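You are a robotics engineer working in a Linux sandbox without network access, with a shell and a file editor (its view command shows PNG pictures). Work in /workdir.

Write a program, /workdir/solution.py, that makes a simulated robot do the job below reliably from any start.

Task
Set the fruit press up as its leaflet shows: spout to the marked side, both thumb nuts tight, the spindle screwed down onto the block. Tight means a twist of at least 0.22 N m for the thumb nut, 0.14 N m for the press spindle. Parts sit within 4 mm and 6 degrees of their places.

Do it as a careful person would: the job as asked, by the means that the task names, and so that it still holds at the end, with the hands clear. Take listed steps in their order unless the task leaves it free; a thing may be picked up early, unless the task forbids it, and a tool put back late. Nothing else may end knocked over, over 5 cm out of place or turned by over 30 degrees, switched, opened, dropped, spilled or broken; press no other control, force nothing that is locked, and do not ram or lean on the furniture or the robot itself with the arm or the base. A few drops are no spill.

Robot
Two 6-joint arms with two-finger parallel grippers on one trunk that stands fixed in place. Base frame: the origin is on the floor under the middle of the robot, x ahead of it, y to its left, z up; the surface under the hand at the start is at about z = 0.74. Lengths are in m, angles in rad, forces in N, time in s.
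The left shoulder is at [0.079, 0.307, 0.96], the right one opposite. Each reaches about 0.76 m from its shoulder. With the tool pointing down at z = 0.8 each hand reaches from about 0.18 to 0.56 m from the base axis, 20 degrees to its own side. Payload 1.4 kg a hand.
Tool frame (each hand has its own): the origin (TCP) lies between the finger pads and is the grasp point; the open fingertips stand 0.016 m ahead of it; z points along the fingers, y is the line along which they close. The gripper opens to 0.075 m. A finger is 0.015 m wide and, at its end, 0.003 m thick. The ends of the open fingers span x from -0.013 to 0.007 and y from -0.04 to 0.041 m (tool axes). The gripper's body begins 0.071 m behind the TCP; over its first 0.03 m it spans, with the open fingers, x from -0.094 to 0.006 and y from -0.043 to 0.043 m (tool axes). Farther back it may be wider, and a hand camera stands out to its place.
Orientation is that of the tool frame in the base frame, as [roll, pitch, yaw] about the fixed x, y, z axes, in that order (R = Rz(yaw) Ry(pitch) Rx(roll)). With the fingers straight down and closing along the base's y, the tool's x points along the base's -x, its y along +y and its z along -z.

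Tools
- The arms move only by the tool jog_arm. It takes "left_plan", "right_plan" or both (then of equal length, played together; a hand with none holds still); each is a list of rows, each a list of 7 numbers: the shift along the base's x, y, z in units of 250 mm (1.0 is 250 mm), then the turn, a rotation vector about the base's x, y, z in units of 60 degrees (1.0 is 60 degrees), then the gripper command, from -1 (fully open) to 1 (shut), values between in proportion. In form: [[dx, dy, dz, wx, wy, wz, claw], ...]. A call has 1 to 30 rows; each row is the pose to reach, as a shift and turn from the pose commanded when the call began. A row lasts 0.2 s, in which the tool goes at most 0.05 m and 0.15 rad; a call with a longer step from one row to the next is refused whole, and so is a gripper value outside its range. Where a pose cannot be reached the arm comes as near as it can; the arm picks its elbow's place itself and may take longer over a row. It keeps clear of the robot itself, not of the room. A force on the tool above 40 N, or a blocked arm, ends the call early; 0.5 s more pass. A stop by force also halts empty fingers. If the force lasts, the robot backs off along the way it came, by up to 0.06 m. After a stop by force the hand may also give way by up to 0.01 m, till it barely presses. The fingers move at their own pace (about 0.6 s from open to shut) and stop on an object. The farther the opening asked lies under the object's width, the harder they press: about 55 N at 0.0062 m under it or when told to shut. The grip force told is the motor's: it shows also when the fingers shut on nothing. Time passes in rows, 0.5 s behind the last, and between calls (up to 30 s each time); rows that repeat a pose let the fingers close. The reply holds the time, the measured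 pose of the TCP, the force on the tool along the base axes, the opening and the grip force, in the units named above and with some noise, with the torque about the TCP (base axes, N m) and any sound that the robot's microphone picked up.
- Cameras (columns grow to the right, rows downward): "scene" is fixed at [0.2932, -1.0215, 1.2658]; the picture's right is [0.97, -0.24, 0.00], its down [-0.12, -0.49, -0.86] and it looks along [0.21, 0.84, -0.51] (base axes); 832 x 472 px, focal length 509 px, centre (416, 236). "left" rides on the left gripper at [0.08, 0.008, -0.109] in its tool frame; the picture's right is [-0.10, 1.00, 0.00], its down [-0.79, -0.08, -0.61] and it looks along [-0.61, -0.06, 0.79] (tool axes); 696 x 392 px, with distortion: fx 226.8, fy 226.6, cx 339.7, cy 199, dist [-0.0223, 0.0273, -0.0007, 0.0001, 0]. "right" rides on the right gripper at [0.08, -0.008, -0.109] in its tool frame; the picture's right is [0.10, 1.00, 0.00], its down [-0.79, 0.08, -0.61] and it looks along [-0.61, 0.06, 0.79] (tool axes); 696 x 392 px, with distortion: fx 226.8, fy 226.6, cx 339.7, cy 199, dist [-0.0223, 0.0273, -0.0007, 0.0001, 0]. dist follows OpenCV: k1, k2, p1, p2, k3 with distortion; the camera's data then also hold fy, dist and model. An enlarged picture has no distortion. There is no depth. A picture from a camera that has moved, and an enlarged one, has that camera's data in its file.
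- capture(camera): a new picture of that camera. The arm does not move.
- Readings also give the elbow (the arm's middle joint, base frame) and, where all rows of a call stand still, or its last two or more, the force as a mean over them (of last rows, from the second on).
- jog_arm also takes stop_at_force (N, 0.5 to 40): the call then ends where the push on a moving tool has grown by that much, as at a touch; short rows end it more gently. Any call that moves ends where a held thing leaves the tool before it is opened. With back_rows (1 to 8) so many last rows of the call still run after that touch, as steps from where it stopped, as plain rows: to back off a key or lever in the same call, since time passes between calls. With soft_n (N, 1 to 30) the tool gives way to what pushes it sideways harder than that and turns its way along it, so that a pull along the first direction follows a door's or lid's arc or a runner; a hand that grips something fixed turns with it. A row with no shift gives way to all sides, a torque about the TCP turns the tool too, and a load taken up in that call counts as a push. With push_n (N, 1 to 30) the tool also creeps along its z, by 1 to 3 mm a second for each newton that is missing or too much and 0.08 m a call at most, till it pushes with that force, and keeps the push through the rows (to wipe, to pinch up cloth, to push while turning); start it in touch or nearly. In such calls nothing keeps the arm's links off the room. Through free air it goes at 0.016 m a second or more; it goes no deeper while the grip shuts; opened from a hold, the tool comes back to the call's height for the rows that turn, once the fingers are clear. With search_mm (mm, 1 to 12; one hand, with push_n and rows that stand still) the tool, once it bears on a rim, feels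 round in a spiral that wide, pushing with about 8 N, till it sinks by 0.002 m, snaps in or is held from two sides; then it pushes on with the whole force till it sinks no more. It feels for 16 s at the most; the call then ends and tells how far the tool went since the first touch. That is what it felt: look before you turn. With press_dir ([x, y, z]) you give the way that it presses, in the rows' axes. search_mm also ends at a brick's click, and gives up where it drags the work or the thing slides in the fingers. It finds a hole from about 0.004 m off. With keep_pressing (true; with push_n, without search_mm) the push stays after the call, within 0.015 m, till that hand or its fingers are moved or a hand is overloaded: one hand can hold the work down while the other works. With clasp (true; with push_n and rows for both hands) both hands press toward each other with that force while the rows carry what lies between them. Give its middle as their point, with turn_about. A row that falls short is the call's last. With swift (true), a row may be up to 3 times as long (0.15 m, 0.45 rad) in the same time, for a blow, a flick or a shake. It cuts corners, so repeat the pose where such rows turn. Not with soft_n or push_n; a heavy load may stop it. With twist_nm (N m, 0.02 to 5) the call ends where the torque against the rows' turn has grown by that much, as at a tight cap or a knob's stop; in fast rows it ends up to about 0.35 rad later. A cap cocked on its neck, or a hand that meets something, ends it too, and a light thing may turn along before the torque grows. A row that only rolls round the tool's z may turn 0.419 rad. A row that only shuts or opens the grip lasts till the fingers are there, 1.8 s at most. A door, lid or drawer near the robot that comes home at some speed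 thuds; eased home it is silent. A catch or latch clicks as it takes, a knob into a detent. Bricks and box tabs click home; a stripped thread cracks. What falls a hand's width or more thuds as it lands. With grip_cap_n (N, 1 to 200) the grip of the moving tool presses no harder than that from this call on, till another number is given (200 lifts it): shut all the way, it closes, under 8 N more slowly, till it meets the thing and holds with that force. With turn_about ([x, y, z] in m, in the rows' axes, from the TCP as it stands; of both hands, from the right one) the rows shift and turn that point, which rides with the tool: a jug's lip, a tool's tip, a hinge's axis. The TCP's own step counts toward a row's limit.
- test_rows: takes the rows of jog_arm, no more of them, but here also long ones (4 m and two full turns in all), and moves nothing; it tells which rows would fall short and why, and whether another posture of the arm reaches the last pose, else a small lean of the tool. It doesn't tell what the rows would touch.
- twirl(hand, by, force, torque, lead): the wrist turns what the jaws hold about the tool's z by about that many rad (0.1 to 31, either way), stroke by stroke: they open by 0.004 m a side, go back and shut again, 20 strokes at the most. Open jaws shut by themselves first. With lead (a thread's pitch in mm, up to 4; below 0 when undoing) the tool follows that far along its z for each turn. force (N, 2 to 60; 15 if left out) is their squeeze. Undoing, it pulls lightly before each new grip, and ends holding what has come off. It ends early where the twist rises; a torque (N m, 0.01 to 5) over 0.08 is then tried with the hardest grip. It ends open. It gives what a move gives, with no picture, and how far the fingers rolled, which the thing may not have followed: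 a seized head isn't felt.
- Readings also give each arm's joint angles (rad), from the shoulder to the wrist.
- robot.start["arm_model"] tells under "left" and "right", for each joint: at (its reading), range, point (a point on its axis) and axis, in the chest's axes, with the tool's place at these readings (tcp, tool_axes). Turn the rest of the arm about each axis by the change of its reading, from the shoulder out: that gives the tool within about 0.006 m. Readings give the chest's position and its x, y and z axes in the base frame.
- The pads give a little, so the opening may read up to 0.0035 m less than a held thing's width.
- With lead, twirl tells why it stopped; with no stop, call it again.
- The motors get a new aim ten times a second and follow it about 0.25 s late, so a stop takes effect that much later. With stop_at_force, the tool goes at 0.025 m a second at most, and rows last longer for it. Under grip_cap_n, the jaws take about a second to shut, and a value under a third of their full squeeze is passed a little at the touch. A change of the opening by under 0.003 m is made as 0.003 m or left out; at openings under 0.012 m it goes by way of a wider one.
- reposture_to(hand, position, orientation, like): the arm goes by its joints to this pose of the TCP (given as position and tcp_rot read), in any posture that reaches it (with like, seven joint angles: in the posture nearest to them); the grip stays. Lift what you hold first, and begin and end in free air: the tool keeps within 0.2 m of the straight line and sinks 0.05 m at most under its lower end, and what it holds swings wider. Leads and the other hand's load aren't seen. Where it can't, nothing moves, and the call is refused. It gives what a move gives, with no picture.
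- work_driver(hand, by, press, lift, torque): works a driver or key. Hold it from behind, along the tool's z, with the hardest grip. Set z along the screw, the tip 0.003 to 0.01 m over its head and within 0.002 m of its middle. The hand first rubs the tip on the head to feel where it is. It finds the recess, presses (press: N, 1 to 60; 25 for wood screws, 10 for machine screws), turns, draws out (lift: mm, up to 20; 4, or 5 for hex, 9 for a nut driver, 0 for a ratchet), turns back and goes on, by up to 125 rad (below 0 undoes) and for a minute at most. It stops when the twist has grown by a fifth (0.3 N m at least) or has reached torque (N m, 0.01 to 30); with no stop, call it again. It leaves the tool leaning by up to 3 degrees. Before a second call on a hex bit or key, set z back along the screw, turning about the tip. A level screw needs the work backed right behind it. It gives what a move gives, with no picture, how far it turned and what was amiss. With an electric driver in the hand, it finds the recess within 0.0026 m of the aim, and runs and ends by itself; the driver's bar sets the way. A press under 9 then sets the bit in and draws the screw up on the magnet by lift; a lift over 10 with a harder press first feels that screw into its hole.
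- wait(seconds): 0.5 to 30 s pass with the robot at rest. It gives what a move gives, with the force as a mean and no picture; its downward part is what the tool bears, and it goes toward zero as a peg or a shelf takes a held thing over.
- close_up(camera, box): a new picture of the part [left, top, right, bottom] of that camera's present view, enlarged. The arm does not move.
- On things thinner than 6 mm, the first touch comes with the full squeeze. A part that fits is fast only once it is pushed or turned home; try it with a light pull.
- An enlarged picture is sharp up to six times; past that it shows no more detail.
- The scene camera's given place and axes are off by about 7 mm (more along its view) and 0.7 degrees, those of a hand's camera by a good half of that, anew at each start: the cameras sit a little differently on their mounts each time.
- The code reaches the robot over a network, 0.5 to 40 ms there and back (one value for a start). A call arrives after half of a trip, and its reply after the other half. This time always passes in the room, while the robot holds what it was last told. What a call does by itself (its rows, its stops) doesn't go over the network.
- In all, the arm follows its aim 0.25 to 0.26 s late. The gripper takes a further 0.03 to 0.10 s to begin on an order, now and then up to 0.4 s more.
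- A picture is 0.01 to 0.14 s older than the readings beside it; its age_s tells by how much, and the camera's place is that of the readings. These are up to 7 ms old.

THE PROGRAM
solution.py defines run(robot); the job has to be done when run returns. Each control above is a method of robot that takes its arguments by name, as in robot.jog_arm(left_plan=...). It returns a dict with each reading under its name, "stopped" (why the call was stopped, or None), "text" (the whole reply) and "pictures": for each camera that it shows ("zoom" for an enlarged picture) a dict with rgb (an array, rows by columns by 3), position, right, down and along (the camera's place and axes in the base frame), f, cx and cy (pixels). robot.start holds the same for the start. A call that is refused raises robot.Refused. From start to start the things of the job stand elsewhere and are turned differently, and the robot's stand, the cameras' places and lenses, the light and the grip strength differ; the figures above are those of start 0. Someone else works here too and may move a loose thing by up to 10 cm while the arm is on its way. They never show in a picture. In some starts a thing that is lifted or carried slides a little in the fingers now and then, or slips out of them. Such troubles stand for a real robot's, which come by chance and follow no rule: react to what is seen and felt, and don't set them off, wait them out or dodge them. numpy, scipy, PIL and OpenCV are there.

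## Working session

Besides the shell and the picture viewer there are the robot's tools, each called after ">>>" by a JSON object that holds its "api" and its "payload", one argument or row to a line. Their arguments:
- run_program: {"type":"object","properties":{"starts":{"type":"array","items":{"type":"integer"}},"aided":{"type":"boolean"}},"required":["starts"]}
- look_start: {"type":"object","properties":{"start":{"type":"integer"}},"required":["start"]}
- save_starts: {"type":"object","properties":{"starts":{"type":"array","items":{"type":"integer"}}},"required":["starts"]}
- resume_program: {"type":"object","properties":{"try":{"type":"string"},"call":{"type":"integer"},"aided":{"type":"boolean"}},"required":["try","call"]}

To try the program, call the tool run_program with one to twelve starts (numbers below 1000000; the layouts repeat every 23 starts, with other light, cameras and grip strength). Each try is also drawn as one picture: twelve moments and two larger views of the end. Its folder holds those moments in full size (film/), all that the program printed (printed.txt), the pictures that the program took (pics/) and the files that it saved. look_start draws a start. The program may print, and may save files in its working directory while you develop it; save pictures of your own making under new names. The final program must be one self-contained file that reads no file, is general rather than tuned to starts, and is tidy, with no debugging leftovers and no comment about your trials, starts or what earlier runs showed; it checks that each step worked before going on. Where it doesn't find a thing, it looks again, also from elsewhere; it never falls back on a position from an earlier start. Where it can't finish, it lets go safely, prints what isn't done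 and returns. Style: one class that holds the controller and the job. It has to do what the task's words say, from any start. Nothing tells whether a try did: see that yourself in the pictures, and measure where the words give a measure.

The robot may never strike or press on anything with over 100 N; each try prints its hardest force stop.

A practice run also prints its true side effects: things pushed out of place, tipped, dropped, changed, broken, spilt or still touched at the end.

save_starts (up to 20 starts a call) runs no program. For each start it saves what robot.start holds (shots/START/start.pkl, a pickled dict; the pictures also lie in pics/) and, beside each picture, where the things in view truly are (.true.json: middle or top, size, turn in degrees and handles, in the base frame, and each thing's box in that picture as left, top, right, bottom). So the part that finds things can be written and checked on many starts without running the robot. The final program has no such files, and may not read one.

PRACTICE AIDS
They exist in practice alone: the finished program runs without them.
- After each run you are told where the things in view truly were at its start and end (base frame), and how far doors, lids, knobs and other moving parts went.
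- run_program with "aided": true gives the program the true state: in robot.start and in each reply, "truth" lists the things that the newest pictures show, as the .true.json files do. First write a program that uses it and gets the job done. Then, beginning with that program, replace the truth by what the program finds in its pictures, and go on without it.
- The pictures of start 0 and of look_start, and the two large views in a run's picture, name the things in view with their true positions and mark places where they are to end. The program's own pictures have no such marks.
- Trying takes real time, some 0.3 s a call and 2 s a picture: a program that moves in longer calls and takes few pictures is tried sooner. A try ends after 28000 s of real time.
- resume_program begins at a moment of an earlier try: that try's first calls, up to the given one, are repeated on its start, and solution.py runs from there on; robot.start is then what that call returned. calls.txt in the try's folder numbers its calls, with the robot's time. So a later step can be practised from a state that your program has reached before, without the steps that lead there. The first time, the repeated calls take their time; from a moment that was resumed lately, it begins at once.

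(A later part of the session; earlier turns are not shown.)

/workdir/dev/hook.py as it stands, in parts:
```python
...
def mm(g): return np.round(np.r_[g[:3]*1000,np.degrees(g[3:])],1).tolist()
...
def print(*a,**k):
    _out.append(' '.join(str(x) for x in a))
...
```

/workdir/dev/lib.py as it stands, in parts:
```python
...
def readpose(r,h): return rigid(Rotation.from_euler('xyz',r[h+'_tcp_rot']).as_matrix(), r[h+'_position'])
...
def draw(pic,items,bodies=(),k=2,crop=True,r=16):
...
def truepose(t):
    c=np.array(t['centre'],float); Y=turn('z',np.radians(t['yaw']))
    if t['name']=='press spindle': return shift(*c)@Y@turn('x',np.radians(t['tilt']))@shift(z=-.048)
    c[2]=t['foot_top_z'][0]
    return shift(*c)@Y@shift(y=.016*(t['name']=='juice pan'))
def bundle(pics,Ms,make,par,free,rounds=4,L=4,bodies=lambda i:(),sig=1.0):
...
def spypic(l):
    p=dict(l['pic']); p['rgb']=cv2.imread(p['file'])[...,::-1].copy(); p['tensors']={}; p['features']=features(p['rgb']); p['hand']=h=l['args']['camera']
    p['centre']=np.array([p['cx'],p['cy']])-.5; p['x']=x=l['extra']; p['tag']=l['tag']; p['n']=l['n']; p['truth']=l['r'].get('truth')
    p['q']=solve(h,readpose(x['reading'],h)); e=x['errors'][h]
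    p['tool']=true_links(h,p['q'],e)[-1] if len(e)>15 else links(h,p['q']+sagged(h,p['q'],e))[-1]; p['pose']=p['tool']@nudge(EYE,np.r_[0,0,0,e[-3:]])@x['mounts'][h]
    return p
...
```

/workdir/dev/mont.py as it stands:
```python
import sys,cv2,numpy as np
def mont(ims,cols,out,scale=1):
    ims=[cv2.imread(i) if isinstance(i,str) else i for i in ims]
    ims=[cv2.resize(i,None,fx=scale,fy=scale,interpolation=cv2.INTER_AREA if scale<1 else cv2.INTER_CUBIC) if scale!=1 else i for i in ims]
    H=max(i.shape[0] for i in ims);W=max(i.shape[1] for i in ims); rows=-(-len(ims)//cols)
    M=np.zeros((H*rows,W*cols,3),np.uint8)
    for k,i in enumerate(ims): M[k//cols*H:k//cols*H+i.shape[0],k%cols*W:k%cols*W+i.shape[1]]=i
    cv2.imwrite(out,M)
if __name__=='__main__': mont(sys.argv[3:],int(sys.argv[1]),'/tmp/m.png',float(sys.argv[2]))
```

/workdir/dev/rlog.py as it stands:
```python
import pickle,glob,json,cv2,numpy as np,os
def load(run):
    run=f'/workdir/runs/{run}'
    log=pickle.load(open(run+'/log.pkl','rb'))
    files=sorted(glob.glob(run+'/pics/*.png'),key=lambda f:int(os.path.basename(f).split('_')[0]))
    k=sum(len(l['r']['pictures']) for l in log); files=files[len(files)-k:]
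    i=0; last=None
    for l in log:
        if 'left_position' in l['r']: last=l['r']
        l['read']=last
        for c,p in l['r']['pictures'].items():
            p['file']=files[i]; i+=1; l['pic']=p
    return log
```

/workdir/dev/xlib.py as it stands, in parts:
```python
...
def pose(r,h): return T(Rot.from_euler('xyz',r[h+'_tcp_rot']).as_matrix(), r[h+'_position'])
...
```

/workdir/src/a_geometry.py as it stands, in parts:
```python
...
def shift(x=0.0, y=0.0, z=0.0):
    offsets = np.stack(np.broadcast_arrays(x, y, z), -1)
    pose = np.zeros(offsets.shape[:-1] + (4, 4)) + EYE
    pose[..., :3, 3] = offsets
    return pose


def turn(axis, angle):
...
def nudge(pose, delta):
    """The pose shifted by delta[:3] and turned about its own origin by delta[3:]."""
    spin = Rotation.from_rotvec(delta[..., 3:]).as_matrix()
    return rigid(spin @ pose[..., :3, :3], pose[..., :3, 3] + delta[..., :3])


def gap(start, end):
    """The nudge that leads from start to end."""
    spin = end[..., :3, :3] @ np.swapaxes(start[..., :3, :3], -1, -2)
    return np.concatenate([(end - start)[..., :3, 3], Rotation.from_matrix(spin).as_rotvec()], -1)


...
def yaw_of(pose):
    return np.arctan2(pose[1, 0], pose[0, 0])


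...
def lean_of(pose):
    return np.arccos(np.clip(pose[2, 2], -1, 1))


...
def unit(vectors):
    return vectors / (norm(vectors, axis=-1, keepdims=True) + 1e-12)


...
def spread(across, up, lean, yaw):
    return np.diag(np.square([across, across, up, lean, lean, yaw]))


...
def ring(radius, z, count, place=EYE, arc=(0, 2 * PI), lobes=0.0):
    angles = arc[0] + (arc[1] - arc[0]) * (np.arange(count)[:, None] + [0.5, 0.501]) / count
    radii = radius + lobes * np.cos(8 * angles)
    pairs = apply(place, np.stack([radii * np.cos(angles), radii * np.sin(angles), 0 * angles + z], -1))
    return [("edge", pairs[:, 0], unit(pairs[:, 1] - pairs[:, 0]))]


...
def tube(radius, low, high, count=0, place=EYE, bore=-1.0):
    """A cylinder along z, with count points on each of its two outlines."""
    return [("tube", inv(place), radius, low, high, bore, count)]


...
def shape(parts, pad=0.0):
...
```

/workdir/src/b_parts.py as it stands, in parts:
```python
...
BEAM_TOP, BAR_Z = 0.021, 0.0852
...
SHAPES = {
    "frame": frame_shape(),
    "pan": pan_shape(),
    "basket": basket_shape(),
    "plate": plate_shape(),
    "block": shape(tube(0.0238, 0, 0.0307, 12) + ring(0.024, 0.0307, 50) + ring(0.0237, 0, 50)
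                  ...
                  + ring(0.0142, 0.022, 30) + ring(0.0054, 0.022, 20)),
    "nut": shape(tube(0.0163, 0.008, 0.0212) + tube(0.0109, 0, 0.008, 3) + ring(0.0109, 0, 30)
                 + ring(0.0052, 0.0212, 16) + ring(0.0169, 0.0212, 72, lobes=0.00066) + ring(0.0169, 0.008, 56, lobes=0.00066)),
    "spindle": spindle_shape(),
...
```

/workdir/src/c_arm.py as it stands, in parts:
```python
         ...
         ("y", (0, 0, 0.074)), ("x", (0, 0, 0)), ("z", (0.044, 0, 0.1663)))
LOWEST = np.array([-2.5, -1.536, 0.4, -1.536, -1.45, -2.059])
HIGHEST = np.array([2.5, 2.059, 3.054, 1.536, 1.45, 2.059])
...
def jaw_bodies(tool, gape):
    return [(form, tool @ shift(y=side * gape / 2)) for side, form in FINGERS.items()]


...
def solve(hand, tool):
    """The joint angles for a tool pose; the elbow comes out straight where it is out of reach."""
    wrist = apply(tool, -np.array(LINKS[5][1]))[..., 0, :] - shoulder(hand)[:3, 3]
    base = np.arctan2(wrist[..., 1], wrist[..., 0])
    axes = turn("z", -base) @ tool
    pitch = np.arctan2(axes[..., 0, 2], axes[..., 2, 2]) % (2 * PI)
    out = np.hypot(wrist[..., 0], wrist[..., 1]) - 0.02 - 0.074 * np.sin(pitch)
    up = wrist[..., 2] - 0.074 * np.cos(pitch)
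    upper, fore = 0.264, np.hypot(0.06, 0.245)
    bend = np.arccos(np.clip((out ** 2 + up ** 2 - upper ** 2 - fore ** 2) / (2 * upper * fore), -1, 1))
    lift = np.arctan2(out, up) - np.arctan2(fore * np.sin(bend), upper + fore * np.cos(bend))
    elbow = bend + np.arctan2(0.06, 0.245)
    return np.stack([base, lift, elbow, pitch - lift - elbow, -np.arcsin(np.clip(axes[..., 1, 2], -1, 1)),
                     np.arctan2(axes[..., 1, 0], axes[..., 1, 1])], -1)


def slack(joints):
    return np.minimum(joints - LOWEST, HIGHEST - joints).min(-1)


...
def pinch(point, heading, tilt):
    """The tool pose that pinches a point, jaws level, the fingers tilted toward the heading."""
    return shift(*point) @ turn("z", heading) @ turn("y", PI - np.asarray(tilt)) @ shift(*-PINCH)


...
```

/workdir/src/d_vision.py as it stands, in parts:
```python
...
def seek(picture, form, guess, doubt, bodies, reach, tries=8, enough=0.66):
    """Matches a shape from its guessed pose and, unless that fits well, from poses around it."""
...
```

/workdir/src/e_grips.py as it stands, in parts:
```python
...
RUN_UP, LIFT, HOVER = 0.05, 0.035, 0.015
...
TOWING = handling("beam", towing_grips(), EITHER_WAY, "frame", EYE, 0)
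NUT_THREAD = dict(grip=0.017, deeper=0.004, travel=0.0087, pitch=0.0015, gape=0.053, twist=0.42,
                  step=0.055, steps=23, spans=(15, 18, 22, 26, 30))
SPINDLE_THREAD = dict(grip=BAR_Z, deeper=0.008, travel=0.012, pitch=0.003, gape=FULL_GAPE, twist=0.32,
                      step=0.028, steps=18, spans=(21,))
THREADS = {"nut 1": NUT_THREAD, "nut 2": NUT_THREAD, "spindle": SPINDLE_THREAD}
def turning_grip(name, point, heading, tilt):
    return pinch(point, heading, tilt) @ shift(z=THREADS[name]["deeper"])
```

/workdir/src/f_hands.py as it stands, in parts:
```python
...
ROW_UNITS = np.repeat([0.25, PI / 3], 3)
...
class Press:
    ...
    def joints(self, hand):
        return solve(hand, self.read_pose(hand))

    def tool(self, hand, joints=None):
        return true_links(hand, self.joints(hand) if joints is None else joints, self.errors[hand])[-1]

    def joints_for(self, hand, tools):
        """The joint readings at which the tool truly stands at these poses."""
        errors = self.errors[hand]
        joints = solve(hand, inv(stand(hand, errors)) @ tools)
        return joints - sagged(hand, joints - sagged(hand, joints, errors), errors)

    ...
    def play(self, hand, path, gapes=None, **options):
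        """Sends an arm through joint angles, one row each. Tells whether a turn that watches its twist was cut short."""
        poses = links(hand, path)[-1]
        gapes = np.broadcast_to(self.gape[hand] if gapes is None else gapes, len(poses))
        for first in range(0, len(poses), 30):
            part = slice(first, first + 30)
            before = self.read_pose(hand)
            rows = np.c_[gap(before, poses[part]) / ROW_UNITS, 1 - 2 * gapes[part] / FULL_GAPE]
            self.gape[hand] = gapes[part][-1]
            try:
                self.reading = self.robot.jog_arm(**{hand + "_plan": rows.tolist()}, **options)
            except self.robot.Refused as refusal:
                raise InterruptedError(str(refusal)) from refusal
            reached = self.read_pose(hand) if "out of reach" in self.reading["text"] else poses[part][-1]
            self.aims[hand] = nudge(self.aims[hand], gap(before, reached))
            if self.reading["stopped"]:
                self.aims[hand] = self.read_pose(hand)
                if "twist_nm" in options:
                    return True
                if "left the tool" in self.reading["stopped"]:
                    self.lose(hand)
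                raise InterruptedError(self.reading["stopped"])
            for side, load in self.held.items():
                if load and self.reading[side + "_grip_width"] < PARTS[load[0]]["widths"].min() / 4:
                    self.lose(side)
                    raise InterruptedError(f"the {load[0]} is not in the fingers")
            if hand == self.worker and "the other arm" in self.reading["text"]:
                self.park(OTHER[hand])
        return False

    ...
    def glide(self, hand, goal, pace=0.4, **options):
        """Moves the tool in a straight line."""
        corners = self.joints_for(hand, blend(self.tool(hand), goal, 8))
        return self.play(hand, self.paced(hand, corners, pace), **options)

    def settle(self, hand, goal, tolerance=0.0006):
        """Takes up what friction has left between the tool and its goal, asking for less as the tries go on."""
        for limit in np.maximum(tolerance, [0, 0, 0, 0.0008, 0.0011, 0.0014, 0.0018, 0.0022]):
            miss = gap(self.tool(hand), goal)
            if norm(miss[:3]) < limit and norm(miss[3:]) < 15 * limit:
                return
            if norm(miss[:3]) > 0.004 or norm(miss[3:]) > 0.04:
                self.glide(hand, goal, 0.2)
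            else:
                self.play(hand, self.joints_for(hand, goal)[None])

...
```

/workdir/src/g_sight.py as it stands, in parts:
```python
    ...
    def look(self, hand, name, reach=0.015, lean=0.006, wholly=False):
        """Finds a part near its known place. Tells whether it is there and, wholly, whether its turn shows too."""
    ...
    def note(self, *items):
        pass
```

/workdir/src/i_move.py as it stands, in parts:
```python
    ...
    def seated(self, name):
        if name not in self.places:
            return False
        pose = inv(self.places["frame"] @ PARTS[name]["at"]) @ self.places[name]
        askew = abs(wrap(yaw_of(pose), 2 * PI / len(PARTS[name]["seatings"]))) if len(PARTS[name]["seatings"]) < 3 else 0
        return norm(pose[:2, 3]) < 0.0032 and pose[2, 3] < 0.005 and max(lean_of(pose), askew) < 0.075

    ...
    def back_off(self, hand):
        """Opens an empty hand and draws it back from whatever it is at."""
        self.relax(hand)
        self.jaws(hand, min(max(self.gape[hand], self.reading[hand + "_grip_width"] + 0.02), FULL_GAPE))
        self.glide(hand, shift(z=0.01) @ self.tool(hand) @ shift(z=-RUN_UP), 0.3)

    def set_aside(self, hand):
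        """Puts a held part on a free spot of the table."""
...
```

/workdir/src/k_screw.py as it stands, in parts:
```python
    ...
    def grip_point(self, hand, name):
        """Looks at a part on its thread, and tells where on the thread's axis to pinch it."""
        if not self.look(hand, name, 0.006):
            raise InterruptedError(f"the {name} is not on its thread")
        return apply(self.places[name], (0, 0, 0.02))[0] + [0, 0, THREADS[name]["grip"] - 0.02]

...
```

View /tmp/k3.png

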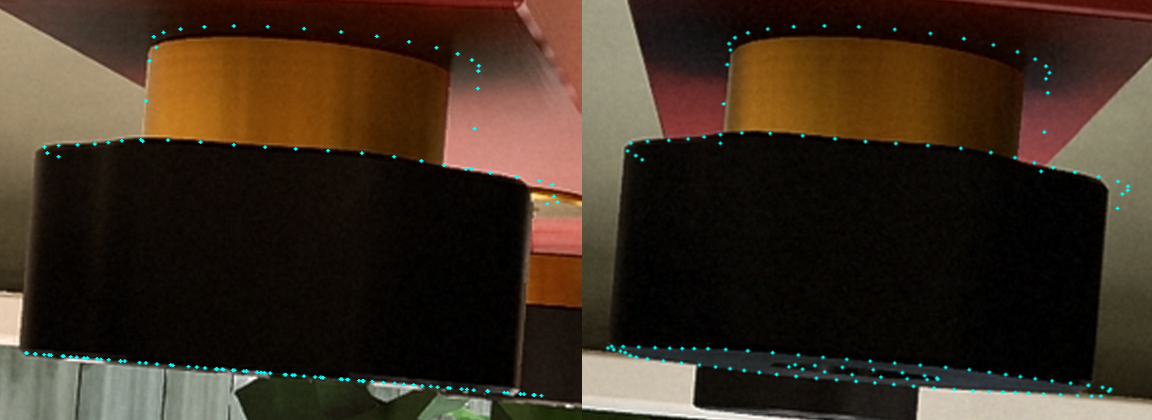

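```bash
cd /workdir/dev; cat > nb2.py <<'E'
from lib import *
import re
pics=[];Ms=[];B=[];kinds=[]
for run in ['023_start46','023_start37','023_start39','023_start41','023_start51','023_start25','022_start28','022_start33']:
    L=load(run)
    c=[l for l in L if l.get('fit') and l['fit'][0].startswith('nut') and l['tag'] in('look','hold') and l['fit'][3]>.7]
    for l in c[::7]:
        p=spypic(l); nm,g,po,sc=l['fit']
        if norm(p['pose'][:3,3]-po[:3,3])>.2: continue
        pics.append(p); Ms.append(po); B.append(jaw_bodies(p['tool'],l['read'][p['hand']+'_grip_width']))
print([t for l in L for t in l['r'].get('truth') or [] if 'nut' in t['name']][0])
print(len(pics),[round(np.degrees(np.arcsin(unit(p['pose'][:3,3]-M[:3,3]-[0,0,.02])[2]))) for p,M in zip(pics,Ms)])
pickle.dump((pics,Ms,B),open('/tmp/nutpics.pkl','wb'))
E
OMP_NUM_THREADS=1 python nb2.py
cat > nb3.py <<'E'
from lib import *
pics,Ms,B=pickle.load(open('/tmp/nutpics.pkl','rb'))
def make(p):
    return shape(tube(p['body'], p['low'], p['top'],10) + tube(p['collar'], 0, p['low'], 8) + ring(p['collar'], 0, 30)
                 + ring(p['hole'], p['top'], 16) + ring(0.0169, p['top'], 56, lobes=p['lobes']) + ring(p['r2'], p['low'], 56, lobes=p['lobes']))
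par=dict(body=.0169,low=.0075,top=.0215,collar=.0109,hole=.0052,lobes=.00066,r2=.0169)
for i,(p,M) in enumerate(zip(pics,Ms)):
    ray=unit(M[:3,3]+[0,0,.015]-p['pose'][:3,3])
    if abs(ray[2])<.3: Ms[i]=shift(*ray*.006)@M
M0=[m.copy() for m in Ms]
for k in range(3): par=bundle(pics,Ms,make,par,list(par),rounds=3,L=8 if k==0 else 5,bodies=lambda i:B[i],sig=2.5 if k==0 else 1.5)
ims=[cv2.resize(draw(pics[i],[(make(par),Ms[i])],B[i],k=2,r=24),(400,330)) for i in range(0,len(pics),len(pics)//8)][:8]
cv2.imwrite('/tmp/k3.png',np.vstack([np.hstack(ims[:4]),np.hstack(ims[4:])]))
E
OMP_NUM_THREADS=1 python nb3.py | cut -c1-300
```

```text
{'name': 'thumb nut', 'centre': [0.412, -0.455, 0.793], 'size': [0.034, 0.034, 0.022], 'yaw': -105.0, 'tilt': 0, 'foot_top_z': [0.782, 0.804]}
54 [7, 4, 6, 7, 2, 1, 1, 3, 1, 2, 23, 3, 2, 3, 4, 4, 4, 4, 3, 2, 1, 1, 10, 9, 8, 3, 3, 3, 44, 43, 42, 20, 11, 11, 8, 7, 7, 35, 4, 3, 2, 45, 44, 44, 17, 8, 8, 10, 8, 9, 34, 13, 12, 14]
{'body': 17.02, 'low': 7.99, 'top': 21.78, 'collar': 10.43, 'hole': 5.39, 'lobes': 0.65, 'r2': 16.9} [0.87 0.85 0.83 0.89 0.88 0.84 0.77 0.85 0.8  0.8  0.84 0.89 0.88 0.81 0.78 0.92 0.85 0.86 0.89 0.74 0.85 0.89 0.82 0.9  0.89 0.85 0.82 0.91 0.77 0.75 0.79 0.85 0.85 0.85 0.86 0.89 0.87 0.8  0.86
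 0.85 0.9  0.83 0.79 0.81 0.78 0.91 0.87 0.83 0.87 0.85 0.81 0.85 0.9  0.85]
{'body': 17.15, 'low': 7.96, 'top': 21.86, 'collar': 10.42, 'hole': 5.53, 'lobes': 0.66, 'r2': 16.86} [0.91 0.9  0.87 0.92 0.91 0.86 0.85 0.88 0.8  0.82 0.85 0.88 0.89 0.8  0.79 0.92 0.87 0.88 0.9  0.85 0.91 0.9  0.84 0.95 0.92 0.89 0.83 0.91 0.82 0.78 0.79 0.88 0.86 0.85 0.87 0.94 0.89 0.81 0.86
 0.87 0.91 0.81 0.83 0.8  0.79 0.95 0.88 0.84 0.88 0.86 0.81 0.88 0.92 0.85]
{'body': 17.23, 'low': 7.95, 'top': 21.91, 'collar': 10.44, 'hole': 5.61, 'lobes': 0.66, 'r2': 16.83} [0.91 0.91 0.89 0.93 0.92 0.88 0.85 0.88 0.79 0.84 0.86 0.88 0.89 0.88 0.79 0.93 0.88 0.89 0.89 0.85 0.92 0.91 0.86 0.95 0.92 0.89 0.84 0.9  0.84 0.82 0.78 0.88 0.87 0.86 0.87 0.94 0.9  0.8  0.87
 0.87 0.91 0.79 0.82 0.77 0.81 0.95 0.89 0.85 0.89 0.87 0.8  0.88 0.92 0.86]
```

View /tmp/k3.png

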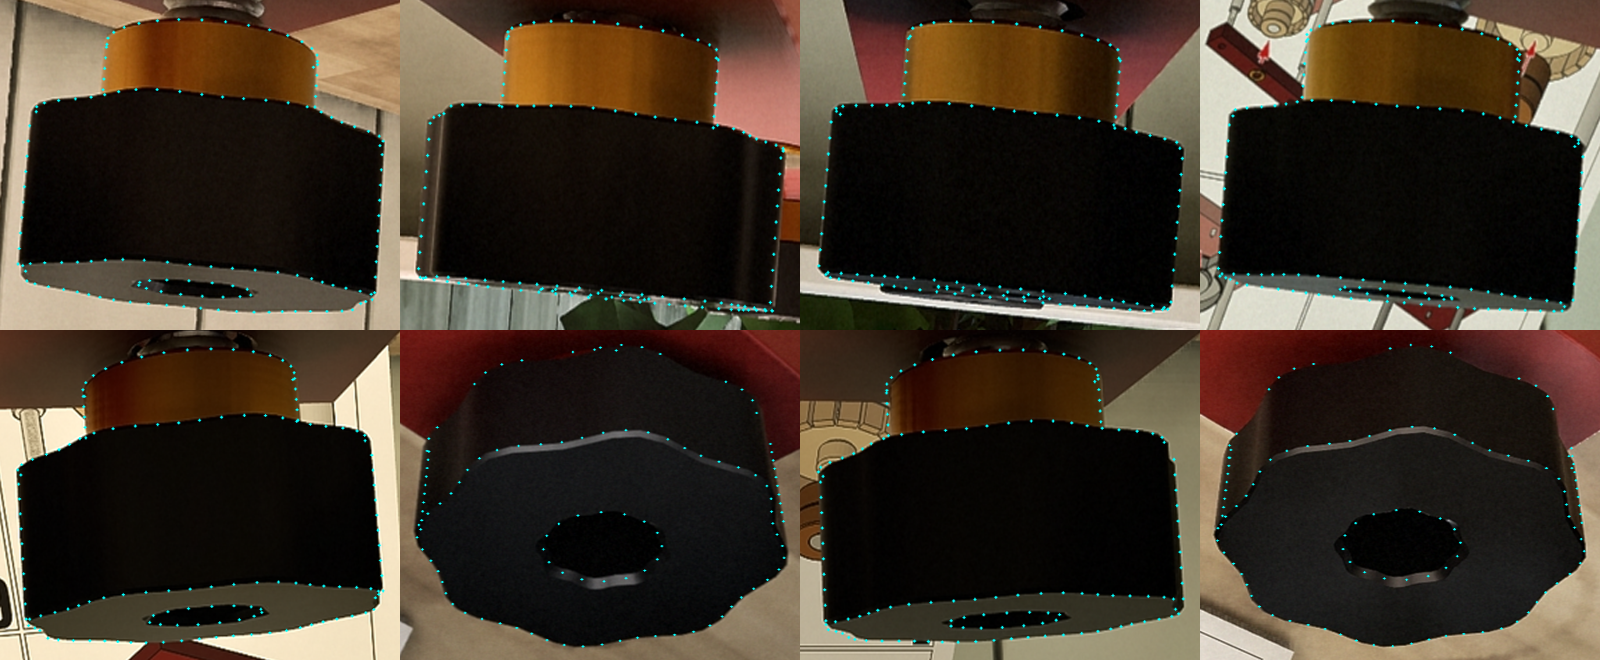

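```bash
cd /workdir/dev; cat > nb4.py <<'E'
from lib import *
def make(k,body=.0172,low=.008,top=.0219,collar=.0104,hole=.0055,r=.0169):
    return shape(tube(k*body, k*low, k*top,10) + tube(k*collar, 0, k*low, 8) + ring(k*collar, 0, 30)
                 + ring(k*hole, k*top, 16) + ring(k*r, k*top, 56, lobes=.00066) + ring(k*r, k*low, 56, lobes=.00066))
forms={'old':SHAPES['nut'],'1':make(1),'.985':make(.985)}
R=[]
for run in ['023_start46','023_start37','023_start39','023_start26','023_start51','023_start30','022_start28','022_start33','022_start40']:
    L=load(run); F=[truepose(t) for l in L for t in l['r'].get('truth') or [] if t['name']=='press frame'][0]
    c=[l for l in L if l.get('fit') and l['fit'][0].startswith('nut') and l['tag'] in('look','hold')]
    for j,l in enumerate(c):
        p=spypic(l); nm,g,po,sc=l['fit']; tr=[t for t in l['r']['truth'] if 'nut' in t['name']]
        if not tr: continue
        T=min((p['x']['places']['frame']@inv(F)@truepose(t) for t in tr),key=lambda T:norm((T-po)[:3,3]))
        ray=T[:3,3]+[0,0,.015]-p['pose'][:3,3]
        if norm(ray)>.25 or norm((T-po)[:3,3])>.025 or (T[2,3]>.9 and l['tag']=='look' and j%3): continue
        B=jaw_bodies(p['tool'],l['read'][p['hand']+'_grip_width']); G=shift(*T[:3,3])@turn('z',yaw_of(g)); row=[T[2,3]>.9,l['tag']=='hold',np.degrees(np.arcsin(-unit(ray)[2]))]
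        for f in forms.values():
            P,_,s=seek(p,f,G,spread(.0036,.002,.006,.3),B,.006,8); e=(P-T)[:3,3]*1000
            row+=[e@unit(ray),norm(np.cross(e,unit(ray))),e[2],s]
        R.append(row)
R=np.array(R); np.set_printoptions(precision=2)
for nm,m in dict(table=(R[:,0]==0)&(R[:,1]==0),held=R[:,1]==1,level=(R[:,0]==1)&(R[:,1]==0)&(R[:,2]<15),steep=(R[:,0]==1)&(R[:,1]==0)&(R[:,2]>=15)).items():
    print(nm,m.sum())
    for i,k in enumerate(forms): x=R[m][:,3+4*i:7+4*i]; print('  ',k,'mean',x.mean(0),'sd',x.std(0),'min score',x[:,3].min().round(2),'max',abs(x[:,:3]).max(0))
E
OMP_NUM_THREADS=1 python nb4.py
```

```text
table 54
   old mean [0.18 1.82 0.28 0.83] sd [1.22 1.06 0.58 0.04] min score 0.76 max [3.16 4.53 1.72]
   1 mean [ 1.36  1.72 -0.68  0.78] sd [1.24 1.03 0.66 0.05] min score 0.71 max [3.72 4.38 1.69]
   .985 mean [-1.12  1.74  0.97  0.78] sd [1.24 1.02 0.9  0.04] min score 0.71 max [4.75 4.31 3.39]
held 36
   old mean [-0.3   1.83 -0.05  0.78] sd [1.51 0.98 1.21 0.05] min score 0.66 max [4.21 4.16 2.42]
   1 mean [ 1.78  1.91 -1.21  0.84] sd [1.25 0.99 1.24 0.05] min score 0.75 max [3.69 4.51 3.46]
   .985 mean [-0.39  1.86 -0.04  0.84] sd [1.24 0.97 1.34 0.04] min score 0.75 max [3.62 4.54 3.3 ]
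level 111
   old mean [-3.9   1.86 -0.41  0.77] sd [1.54 0.9  0.91 0.03] min score 0.66 max [8.33 4.29 3.72]
   1 mean [-0.55  2.15 -1.3   0.88] sd [1.32 0.92 0.86 0.03] min score 0.8 max [4.68 5.51 4.15]
   .985 mean [-2.64  1.98 -0.82  0.88] sd [1.21 0.89 0.91 0.03] min score 0.74 max [4.96 5.42 4.13]
steep 19
   old mean [-1.35  1.52  0.05  0.83] sd [0.84 0.4  0.51 0.04] min score 0.75 max [3.37 2.14 1.28]
   1 mean [-0.02  1.81 -0.94  0.79] sd [1.41 0.46 0.72 0.05] min score 0.71 max [3.75 2.54 3.22]
   .985 mean [-2.18  1.63  0.45  0.8 ] sd [1.21 0.45 0.87 0.04] min score 0.73 max [3.91 2.39 1.94]
```

```bash
cd /workdir/dev; python - <<'E'
s=open('nb4.py').read()
s=s.replace("forms={'old':SHAPES['nut'],'1':make(1),'.985':make(.985)}","""forms={'.993':make(.993),
'two':shape(tube(.0172,.008,.0212,10)+tube(.0104,0,.008,8)+ring(.0104,0,30)+ring(.0054,.0218,16)+ring(.0169,.0212,40,lobes=.00066)+ring(.0163,.0218,40,lobes=.00066)+ring(.0168,.008,56,lobes=.00066)),
'mid':shape(tube(.0172,.008,.0216,10)+tube(.0104,0,.008,8)+ring(.0104,0,30)+ring(.0053,.0216,16)+ring(.0167,.0216,56,lobes=.00066)+ring(.0168,.0079,56,lobes=.00066))}""")
open('nb5.py','w').write(s)
E
OMP_NUM_THREADS=1 python nb5.py
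```

```text
table 54
   .993 mean [0.2  1.73 0.09 0.78] sd [1.25 1.03 0.76 0.05] min score 0.71 max [3.37 4.34 1.89]
   two mean [-0.48  1.78  0.62  0.74] sd [1.1  1.05 0.74 0.04] min score 0.64 max [3.82 4.46 2.08]
   mid mean [-0.35  1.74  0.51  0.79] sd [1.32 1.04 0.88 0.05] min score 0.71 max [3.48 4.46 2.94]
held 36
   .993 mean [ 0.76  1.88 -0.66  0.84] sd [1.25 0.98 1.28 0.04] min score 0.75 max [2.71 4.54 2.87]
   two mean [-0.02  1.86 -0.18  0.77] sd [1.01 0.97 1.17 0.04] min score 0.66 max [2.97 4.46 2.81]
   mid mean [ 0.33  1.86 -0.34  0.84] sd [1.34 0.96 1.36 0.05] min score 0.75 max [3.13 4.43 2.98]
level 111
   .993 mean [-1.52  2.07 -1.07  0.88] sd [1.27 0.91 0.88 0.03] min score 0.79 max [3.9  5.48 4.15]
   two mean [-1.6   2.09 -1.08  0.79] sd [1.35 0.92 0.86 0.03] min score 0.7 max [5.25 5.81 4.09]
   mid mean [-2.2   2.01 -0.88  0.89] sd [1.27 0.93 0.89 0.02] min score 0.82 max [4.53 5.82 4.  ]
steep 19
   .993 mean [-1.    1.72 -0.31  0.8 ] sd [1.31 0.46 0.76 0.04] min score 0.72 max [2.64 2.47 2.27]
   two mean [-1.63  1.57  0.15  0.75] sd [0.99 0.4  0.67 0.03] min score 0.68 max [4.1  2.25 1.42]
   mid mean [-1.47  1.62  0.02  0.79] sd [1.44 0.48 0.96 0.06] min score 0.69 max [3.51 2.32 2.05]
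```

```bash
cd /workdir; cat runs/02[123]_start*/dev.txt | grep "stopped: " | sed 's/.*hand): //' | sed 's/[0-9.]\+/N/g' | sort | uniq -c | sort -rn | cut -c1-260 | head; cat runs/02[123]_start*/dev.txt | grep "text: " | sed 's/.*text: //' | sed 's/[0-9.]\+/N/g' | sort | uniq -c | sort -rn | cut -c1-200 | head -12; grep -h "tight" runs/02[23]_start*/dev.txt | awk '{print $4,$(NF-1)}' | sort | awk '{a[$1]=a[$1]" "$2} END{for(k in a) print k,a[k]}'
```

```text
     68 the torque grew by the amount asked; the commanded pose is now the measured one
     36 the force on the tool passed its limit at N N (the readings are from after the stop); the commanded pose is now the measured one
     16 the held thing left the tool; the commanded pose is now the measured one
     63 left hand out of reach, approached as far as the arm can: row N (row N: the arm would meet the other arm; short by N m and N rad)
     27 right hand out of reach, approached as far as the arm can: row N (row N: the arm would meet the other arm; short by N m and N rad)
      9 right hand out of reach, approached as far as the arm can: row N (row N: the arm can't take that pose from this posture; short by N m and N rad)
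      2 right hand out of reach, approached as far as the arm can: row N (row N: joint N at its end (N is at the shoulder); short by N m and N rad)
      1 right hand out of reach, approached as far as the arm can: row N (row N: the arm would meet the robot's body; short by N m and N rad)
spindle  -0.0 -0.0001 -0.0002 -0.0003 -0.0003 -0.0004 -0.0006 -0.0007 -0.001 0.0001 0.0002 0.0002 0.0003 0.0003 0.0006 0.0007 0.0009 0.001 0.0011 0.0011 0.0018
nut  -0.0002 -0.0003 -0.0006 -0.0007 -0.0019 0.0001 0.0001 0.0003 0.0004 0.0004 0.0004 0.0005 0.0005 0.0005 0.0005 0.0005 0.0006 0.0006 0.0006 0.0006 0.0006 0.0006 0.0007 0.0007 0.0007 0.0007 0.0007 0.0007 0.0008 0.0008 0.0009 0.0009 0.0009 0.0009 0.0009 0.001 0.0011 0.0011 0.0012 0.0012 0.0012 0.0014 0.0014 0.0016 0.0018 0.002
```

```bash
cd /workdir/dev; cat > el.py <<'E'
import pickle,numpy as np,glob,os
R=[]
for d in sorted(glob.glob('../runs/02[0123]_start*')):
    if not os.path.exists(d+'/log.pkl'): continue
    L=pickle.load(open(d+'/log.pkl','rb')); o=[]
    for l in L:
        r=l['r']
        if l['name']=='jog_arm':
            h='left' if 'left_plan' in l['args'] else 'right'; e=r[h+'_joint angles'][3]; f=np.linalg.norm(r[h+'_contact_force'])
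            if 'start58' not in d: R.append((e,f))
            o.append((e,l['n'],round(f),r[h+'_grip_width'] if r[h+'_grasp_force']>10 else ''))
    m=min(o); 
    if m[0]<.62: print(os.path.basename(d),m,sum(x[0]<.6 for x in o),end=' | ')
R=np.array(R); print()
for a,b in zip([0,.45,.5,.55,.6,.7,.8,1],[.45,.5,.55,.6,.7,.8,1,4]):
    m=(R[:,0]>=a)&(R[:,0]<b)
    if m.any(): print(a,m.sum(),np.percentile(R[m,1],[50,90,100]).round(1))
E
python el.py
```

```text
020_start1 (0.513, 11, 12, '') 1 | 020_start13 (0.527, 21, 4, '') 1 | 020_start15 (0.447, 11, 1, '') 1 | 020_start17 (0.581, 11, 4, '') 1 | 021_start13 (0.564, 17, 3, '') 1 | 022_start23 (0.557, 600, 7, '') 6 | 022_start27 (0.536, 218, 4, '') 3 | 022_start28 (0.541, 595, 11, 0.0091) 4 | 022_start29 (0.574, 920, 3, '') 1 | 022_start32 (0.311, 396, 5, 0.0358) 1 | 022_start35 (0.332, 487, 3, '') 10 | 022_start36 (0.543, 765, 5, '') 2 | 022_start40 (0.347, 482, 5, 0.0359) 8 | 022_start42 (0.422, 513, 10, 0.0358) 22 | 023_start25 (0.536, 32, 2, '') 1 | 023_start31 (0.412, 509, 9, 0.0356) 1 | 023_start37 (0.56, 436, 4, '') 1 | 023_start39 (0.59, 30, 8, '') 1 | 023_start41 (0.611, 420, 8, 0.0357) 0 | 023_start46 (0.532, 504, 11, 0.0358) 1 | 023_start51 (0.389, 481, 8, '') 6 | 023_start58 (0.398, 919, 5, '') 74 | 023_start65 (0.244, 520, 7, 0.0357) 30 | 
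0 20 [ 6.1 10.2 11.1]
0.45 19 [ 7.2 11.5 12.3]
0.5 25 [ 6.8 11.  14.8]
0.55 39 [ 5.7 12.1 14.3]
0.6 187 [ 4.6 10.8 15.2]
0.7 253 [ 4.9 11.  15.9]
0.8 1161 [ 4.1  9.8 14.6]
1 16048 [ 2.4  6.  21.8]
```

```bash
cd /workdir; grep -o "passed its limit at [0-9.]* N" runs/023_start58/dev.txt | awk '{printf $5" "}'; echo; grep "text:" runs/023_start58/dev.txt | cut -c1-220 | head -5; cd dev; cat > el2.py <<'E'
from lib import *
run,a,b=sys.argv[1],int(sys.argv[2]),int(sys.argv[3]); L=pickle.load(open(f'../runs/{run}/log.pkl','rb')); prev=None; cmd={}
for l in L:
    r=l['r']
    if l['name']=='jog_arm':
        h='left' if 'left_plan' in l['args'] else 'right'; p=np.array(l['args'][h+'_plan'])[:,:6]*ROW_UNITS
        if h not in cmd: cmd[h]=readpose(r,h); continue
        C=nudge(cmd[h],p); 
        if a<=l['n']<=b: print(l['n'],h[0],'cmd elbow',solve(h,C)[:,2].round(2)[-9:],'meas',r[h+'_joint angles'][3],'lead',mm(gap(readpose(r,h),C[-1]))[:3],'S' if r['stopped'] else '','R' if 'out of reach' in r['text'] else '')
        cmd[h]=readpose(r,h) if r['stopped'] or 'out of reach' in r['text'] else C[-1]
E
python el2.py 023_start58 915 928; python el2.py 023_start65 512 534
```

```text
40 40 40 40 40 40 40 40 40 40 40 40 40 40 40 40 40 40 40 40 40 40 40 40 40 40 40 40 40 40 40 40 40 40 40 40 40 40 40 40 40 40 40 40 40 40 40 40 40 40 40 40 40 40 40 40 40 40 40 40 40 40 40 40 40 40 40 40 40 40 40 40 
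915 r cmd elbow [1.38 1.32 1.25 1.18 1.06 0.87 0.73 0.66 0.66] meas 0.611 lead [0.8, -1.4, 0.9]  
917 r cmd elbow [0.65 0.64 0.63 0.62] meas 0.578 lead [-0.7, -2.9, -3.3]  
918 r cmd elbow [0.62 0.62] meas 0.56 lead [-1.2, -2.4, -3.3]  
919 r cmd elbow [0.58 0.54 0.51 0.48 0.47 0.47 0.47 0.47 0.47] meas 0.398 lead [-33.5, -30.6, -4.2]  
920 r cmd elbow [0.48 0.49 0.49 0.49 0.49 0.48 0.47 0.47] meas 0.457 lead [-27.8, -20.9, 27.7] S 
921 r cmd elbow [0.45 0.45] meas 0.463 lead [-0.1, 1.1, -10.6]  
922 r cmd elbow [0.43 0.39 0.35 0.3  0.3  0.32 0.34 0.35 0.36] meas 0.471 lead [-0.2, -25.4, 53.3] S 
923 r cmd elbow [0.48 0.48] meas 0.469 lead [2.1, 1.3, 2.8]  
924 r cmd elbow [0.46 0.42 0.37 0.33 0.3  0.3  0.29 0.29 0.28] meas 0.468 lead [-4.7, -23.6, 58.0] S 
925 r cmd elbow [0.45 0.45] meas 0.475 lead [2.8, 2.6, 8.8]  
926 r cmd elbow [0.43 0.37 0.27 0.24 0.24 0.24 0.24 0.24 0.24] meas 0.464 lead [-4.5, -20.5, 53.6] S 
927 r cmd elbow [0.47 0.47] meas 0.457 lead [3.2, 1.1, 9.0]  
928 r cmd elbow [0.45 0.41 0.37 0.33 0.31 0.28 0.24 0.24 0.24] meas 0.464 lead [5.5, -20.2, 65.0] S 
513 r cmd elbow [0.34 0.24 0.24 0.24 0.24 0.24 0.24 0.24 0.24] meas 0.353 lead [1.2, 7.9, 26.9]  
514 r cmd elbow [0.24] meas 0.37 lead [4.2, 8.2, 28.5]  
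515 r cmd elbow [0.24 0.24 0.24 0.24 0.24 0.24] meas 0.339 lead [7.4, 8.7, 31.7]  R
516 r cmd elbow [0.3  0.27 0.24 0.24 0.24] meas 0.349 lead [-0.6, -0.5, 2.1]  
517 r cmd elbow [0.24 0.24 0.24 0.24 0.24 0.24] meas 0.363 lead [-0.7, 0.2, 4.2]  
518 r cmd elbow [0.24 0.24 0.24 0.24 0.24 0.24] meas 0.349 lead [0.6, 0.9, 5.1]  
519 r cmd elbow [0.24 0.24 0.24 0.24 0.24] meas 0.264 lead [4.2, 2.6, 19.5]  
520 r cmd elbow [0.24 0.24 0.24 0.24 0.24 0.24] meas 0.244 lead [3.9, 2.7, 31.0]  R
525 l cmd elbow [1.71 1.66 1.61 1.55 1.5  1.45 1.41 1.38 1.38] meas 1.388 lead [1.9, 2.6, 0.6]  
528 r cmd elbow [0.3  0.31 0.34 0.37 0.4  0.43 0.46 0.47] meas 0.562 lead [4.1, -0.7, -6.7]  
529 r cmd elbow [0.45 0.42 0.36 0.29 0.24] meas 0.368 lead [1.2, -1.1, -15.2]  
530 r cmd elbow [0.24 0.31 0.35 0.39 0.42 0.43] meas 0.55 lead [1.1, -0.5, -15.2]  
```

View /workdir/runs/023_start58/film/11_1337s.png

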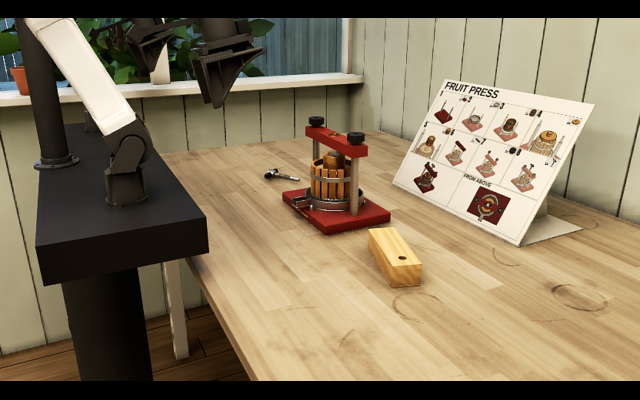

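```bash
cd /workdir/dev; python - <<'E'
import pickle
L=pickle.load(open('../runs/023_start58/log.pkl','rb'))
for l in L:
    if l['name']=='jog_arm' and (915<=l['n']<=940 or l['n']>985): r=l['r']; print(l['n'],r['right_joint angles'],r['right_elbow'],r['right_moment'],(r['stopped'] or '')[:18])
E
```

```text
915 [0.757, 1.204, 0.0, 0.611, 1.285, 1.606, -1.459] [0.254, -0.1169, 1.055] [0.05, -0.02, -0.02] 
917 [0.752, 1.206, 0.0, 0.578, 1.307, 1.599, -1.464] [0.2552, -0.1179, 1.054] [-0.02, -0.03, -0.04] 
918 [0.75, 1.215, 0.0, 0.56, 1.318, 1.597, -1.464] [0.2552, -0.118, 1.0519] [-0.04, -0.02, -0.02] 
919 [0.752, 1.19, 0.0, 0.398, 1.325, 1.597, -1.466] [0.2529, -0.119, 1.058] [0.6, -0.64, 0.0] 
920 [0.545, 1.232, 0.0, 0.457, 1.26, 1.033, -1.454] [0.29, -0.161, 1.048] [0.03, -0.05, 0.03] stopped in row 8 (
921 [0.543, 1.21, 0.0, 0.463, 1.269, 1.033, -1.456] [0.2891, -0.1618, 1.0531] [0.04, -0.07, 0.0] 
922 [0.539, 1.234, 0.0, 0.471, 1.255, 1.033, -1.463] [0.2908, -0.1621, 1.047] [-0.01, 0.03, 0.0] stopped in row 3 (
923 [0.539, 1.239, 0.0, 0.469, 1.264, 1.033, -1.463] [0.2909, -0.1621, 1.046] [-0.04, 0.08, 0.0] 
924 [0.527, 1.251, 0.0, 0.468, 1.239, 1.035, -1.475] [0.2941, -0.1639, 1.0429] [-0.03, 0.05, 0.02] stopped in row 6 (
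925 [0.525, 1.264, 0.0, 0.475, 1.241, 1.035, -1.475] [0.2949, -0.1641, 1.04] [-0.03, 0.06, 0.01] 
926 [0.51, 1.258, 0.0, 0.464, 1.232, 1.035, -1.492] [0.297, -0.168, 1.041] [-0.06, 0.04, 0.0] stopped in row 6 (
927 [0.51, 1.279, 0.0, 0.457, 1.243, 1.035, -1.492] [0.298, -0.1669, 1.0361] [-0.05, 0.07, 0.0] 
928 [0.501, 1.285, 0.0, 0.464, 1.25, 1.033, -1.503] [0.3, -0.169, 1.034] [-0.08, 0.06, 0.0] stopped in row 5 (
929 [0.501, 1.297, 0.0, 0.457, 1.257, 1.033, -1.504] [0.3001, -0.1679, 1.032] [-0.05, 0.09, 0.01] 
930 [0.487, 1.288, 0.0, 0.476, 1.232, 1.033, -1.518] [0.3018, -0.1718, 1.0342] [-0.07, 0.04, -0.03] stopped in row 6 (
931 [0.487, 1.29, 0.0, 0.482, 1.241, 1.033, -1.518] [0.3021, -0.1722, 1.0331] [-0.04, 0.05, -0.01] 
932 [0.475, 1.311, 0.0, 0.478, 1.234, 1.033, -1.534] [0.3051, -0.174, 1.0281] [-0.02, -0.01, 0.0] stopped in row 5 (
933 [0.475, 1.323, 0.0, 0.45, 1.253, 1.033, -1.534] [0.3051, -0.174, 1.025] [-0.04, 0.08, -0.04] 
934 [0.466, 1.314, 0.0, 0.501, 1.227, 1.03, -1.543] [0.3059, -0.1759, 1.027] [-0.07, 0.03, 0.03] stopped in row 4 (
935 [0.468, 1.321, 0.0, 0.478, 1.237, 1.03, -1.543] [0.3062, -0.1761, 1.025] [-0.04, 0.05, 0.0] 
936 [0.447, 1.302, 0.0, 0.487, 1.22, 1.031, -1.566] [0.3069, -0.1811, 1.0302] [-0.06, 0.04, -0.02] stopped in row 7 (
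937 [0.449, 1.312, 0.0, 0.48, 1.236, 1.031, -1.566] [0.3082, -0.1809, 1.0279] [-0.03, 0.05, 0.0] 
938 [0.431, 1.3, 0.0, 0.478, 1.215, 1.03, -1.583] [0.309, -0.185, 1.0309] [-0.07, 0.03, -0.03] stopped in row 6 (
939 [0.433, 1.285, 0.0, 0.476, 1.227, 1.031, -1.583] [0.308, -0.185, 1.0341] [-0.03, 0.04, 0.02] 
940 [0.415, 1.285, 0.0, 0.489, 1.225, 1.03, -1.602] [0.3101, -0.19, 1.0341] [-0.1, 0.03, -0.02] stopped in row 6 (
986 [0.134, 1.311, 0.0, 0.469, 1.223, 0.773, -1.909] [0.333, -0.2631, 1.0279] [0.08, -0.02, -0.04] stopped in row 5 (
987 [0.136, 1.321, 0.0, 0.471, 1.237, 0.78, -1.916] [0.3331, -0.263, 1.0251] [0.07, -0.09, -0.02] 
988 [0.127, 1.326, 0.0, 0.48, 1.243, 0.737, -1.895] [0.334, -0.2648, 1.0243] [0.09, 0.08, -0.07] stopped in row 5 (
989 [0.126, 1.314, 0.0, 0.508, 1.223, 0.756, -1.916] [0.3332, -0.2648, 1.027] [0.0, 0.04, 0.0] 
990 [0.11, 1.307, 0.0, 0.494, 1.199, 0.717, -1.913] [0.333, -0.2701, 1.029] [0.09, 0.07, -0.02] stopped in row 7 (
991 [-0.126, -0.485, 0.0, 1.957, 1.398, 1.59, -0.026] [-0.042, -0.287, 1.1939] [0.0, 0.03, 0.04] 
```

```bash
cd /workdir; cp -r src /tmp/src_bak4; python - <<'E'
import re
def sub(f,a,b):
    s=open('src/'+f).read(); assert s.count(a)==1,(f,a,s.count(a)); open('src/'+f,'w').write(s.replace(a,b))
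sub('b_parts.py','''    "nut": shape(tube(0.0163, 0.008, 0.0212) + tube(0.0109, 0, 0.008, 3) + ring(0.0109, 0, 30)
                 + ring(0.0052, 0.0212, 16) + ring(0.0169, 0.0212, 72, lobes=0.00066) + ring(0.0169, 0.008, 56, lobes=0.00066)),''',
'''    "nut": shape(tube(0.0171, 0.008, 0.0218, 10) + tube(0.0103, 0, 0.008, 8) + ring(0.0103, 0, 30)
                 + ring(0.0055, 0.0218, 16) + ring(0.0168, 0.0218, 56, lobes=0.00066)
                 + ring(0.0168, 0.008, 56, lobes=0.00066)),''')
sub('c_arm.py','LOWEST = np.array([-2.5, -1.536, 0.4, -1.536, -1.45, -2.059])','STRAIGHT = np.arctan2(0.06, 0.245)\nLOWEST = np.array([-2.5, -1.536, STRAIGHT, -1.536, -1.45, -2.059])')
sub('c_arm.py','elbow = bend + np.arctan2(0.06, 0.245)','elbow = bend + STRAIGHT')
sub('c_arm.py','''def slack(joints):
    return np.minimum(joints - LOWEST, HIGHEST - joints).min(-1)''','''def slack(joints):
    """How far an arm is from its joints' ends and from being stretched, where it can't be steered."""
    return np.minimum(np.minimum(joints - LOWEST, HIGHEST - joints).min(-1), 0.45 * (joints[..., 2] - STRAIGHT) ** 2)''')
sub('f_hands.py','''        """Sends an arm through joint angles, one row each. Tells whether a turn that watches its twist was cut short."""''','''        """Sends an arm through joint angles, one row each. Tells whether a rising twist ended the move."""''')
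sub('f_hands.py','''if "twist_nm" in options:''','''if "torque grew" in self.reading["stopped"]:''')
sub('f_hands.py','''        for limit in np.maximum(tolerance, [0, 0, 0, 0.0008, 0.0011, 0.0014, 0.0018, 0.0022]):
            miss = gap(self.tool(hand), goal)
            if norm(miss[:3]) < limit and norm(miss[3:]) < 15 * limit:
                return
''','''        lead = np.zeros(3)
        for limit in np.maximum(tolerance, [0, 0, 0, 0.0008, 0.0011, 0.0014, 0.0018, 0.0022]):
            miss = gap(self.tool(hand), goal)
            if norm(miss[:3]) < limit and norm(miss[3:]) < 15 * limit:
                return
            lead += miss[:3]
            self.note("lead", hand, bool(self.held[hand]), norm(lead))
            if norm(lead) > (0.08 if self.held[hand] else 0.03):
                raise InterruptedError(f"something holds the {hand} hand up")
''')
sub('e_grips.py','''NUT_THREAD = dict(grip=0.017, deeper=0.004,''','''NUT_THREAD = dict(grip=0.017, deeper=0.004, ahead=0.01,''')
sub('e_grips.py','''SPINDLE_THREAD = dict(grip=BAR_Z, deeper=0.008,''','''SPINDLE_THREAD = dict(grip=BAR_Z, deeper=0.008, ahead=0,''')
sub('e_grips.py','''    return pinch(point, heading, tilt) @ shift(z=THREADS[name]["deeper"])''','''    """The tool pose for turning a part, set so that the slanted fingers reach as far past its axis as before it."""
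    thread = THREADS[name]
    ahead = shift(x=thread["ahead"] * (np.asarray(tilt) - 0.5))
    return shift(*point) @ turn("z", heading) @ ahead @ pinch((0, 0, 0), 0, tilt) @ shift(z=thread["deeper"])''')
sub('i_move.py','''        return norm(pose[:2, 3]) < 0.0032 and pose[2, 3] < 0.005 and max(lean_of(pose), askew) < 0.075''','''        play = 0.008 if name in THREADS else 0.0032
        return norm(pose[:2, 3]) < play and pose[2, 3] < 0.005 and max(lean_of(pose), askew) < 0.075''')
sub('i_move.py','''        self.glide(hand, shift(z=0.01) @ self.tool(hand) @ shift(z=-RUN_UP), 0.3)

    def set_aside''','''        ways = shift(z=0.01) @ self.tool(hand) @ shift(z=-np.linspace(0.01, RUN_UP, 5))
        ways = ways[slack(self.joints_for(hand, ways)) > 0.04]
        if len(ways):
            self.glide(hand, ways[-1], 0.3)

    def set_aside''')
sub('k_screw.py','''        if not self.look(hand, name, 0.006):
            raise InterruptedError(f"the {name} is not on its thread")
''','''        if not (self.look(hand, name, 0.006) and self.seated(name)):
            raise InterruptedError(f"the {name} is not on its thread")
''')
E
cat dev/t11.py; cat dev/e13.py
```

```text
from lib import *
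import types
T=json.load(open('truth.json'))
only=os.environ.get('ONLY','').split(',')
for st in map(int,sys.argv[1:]):
    start=pickle.load(open(f'../shots/{st}/start.pkl','rb')); P=Press(types.SimpleNamespace(start=start)); P.errors={h:USUAL_ERRORS for h in SIDE}
    P.places=true_places(T[str(st)]); P.places.setdefault('frame',shift(.495,-.25,.74)@turn('z',-PI/2)); P.bench=P.places['frame']; P.fence=(.5,-1); out=[]; t=time.time(); cost=[]
    for y in np.arange(.21,.4,.01):
        Lf=P.places['frame']@shift(.05,y,0)
        if clearance([(SHAPES[n],p) for n,p in P.places.items()],[(SHAPES['leaflet'],Lf)],0)>.015: break
    P.places['leaflet']=Lf; out.append(f'y{y:.2f}')
    P.note=lambda w,n,b: cost.append(b[0])
    for n in PARTS:
        if n not in P.places or (only[0] and n not in only): P.places[n]=P.seat_of(n); continue
        o=n+':'
        for k in range(5):
            try:
                c=P.choose_grip(n)
                if c is None and n=='beam':
                    Tl,pull=P.choose_tow(P.nearer_first(P.places[n])[0]); o+=f'TOW{cost[-1]:.1f} '; P.places[n]=pull@P.places[n]; continue
                if c is None: raise RuntimeError
                h,Tl=c
            except RuntimeError as e: o+='FAIL'; P.places[n]=P.seat_of(n); break
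            o+=f'{h[0]}{cost[-1]:.1f}/{np.degrees(np.arccos(-Tl[2,2])):.0f} '
            P.held[h]=(n,squeezed(n,inv(Tl)@P.places.pop(n)))
            try: b,final=P.choose_end(h); o+=f'({cost[-1]:.1f}) '
            except RuntimeError as e: o+='FAIL2'; final=True
            P.held[h]=None; P.places[n]=b
            if final and n in THREADS:
                try: w=P.sweep(n); o+=f'S{w[0][0]}{np.degrees(w[1]):.0f}/{np.degrees(w[3]):.0f}/{cost[-1]:.1f} '
                except RuntimeError: o+='FAILS'
            if final: break
        out.append(o)
    print(st,' '.join(out),round(time.time()-t),flush=True)
def run(robot):
    p=Dev(robot)
    def tb(tag):
        r=p.robot.close_up(camera='scene',box=[416,150,832,400]); cv2.imwrite(f'z{p.spy.n}_{tag}.png',r['pictures']['zoom']['rgb'][...,::-1])
        for t in p.spy.truth:
            if t['name']=='cross beam': print('TRUE',tag,t['centre'],t['yaw'],t['tilt'])
    note=p.note
    def n2(w,*a):
        note(w,*a)
        if w in('towing','towed'): tb(w)
    p.note=n2
    class Done(Exception): pass
    def ce(hand): raise Done()
    try:
        p.find_frame(); p.find(*list(LOOKS)[1:]); p.fence=(.5,-1); p.choose_end=ce
        tb('before'); p.install('beam')
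    except Done: tb('held')
    except Exception: print(traceback.format_exc())
    finally:
        for l in _out:
            if l.startswith(('Trying','Giving','Traceback','TRUE')) or ' plan ' in l or ' tow' in l or ' took' in l: _print(l[:150] if l[:5]!='Trace' else l[-300:])
        p.done(1)
```

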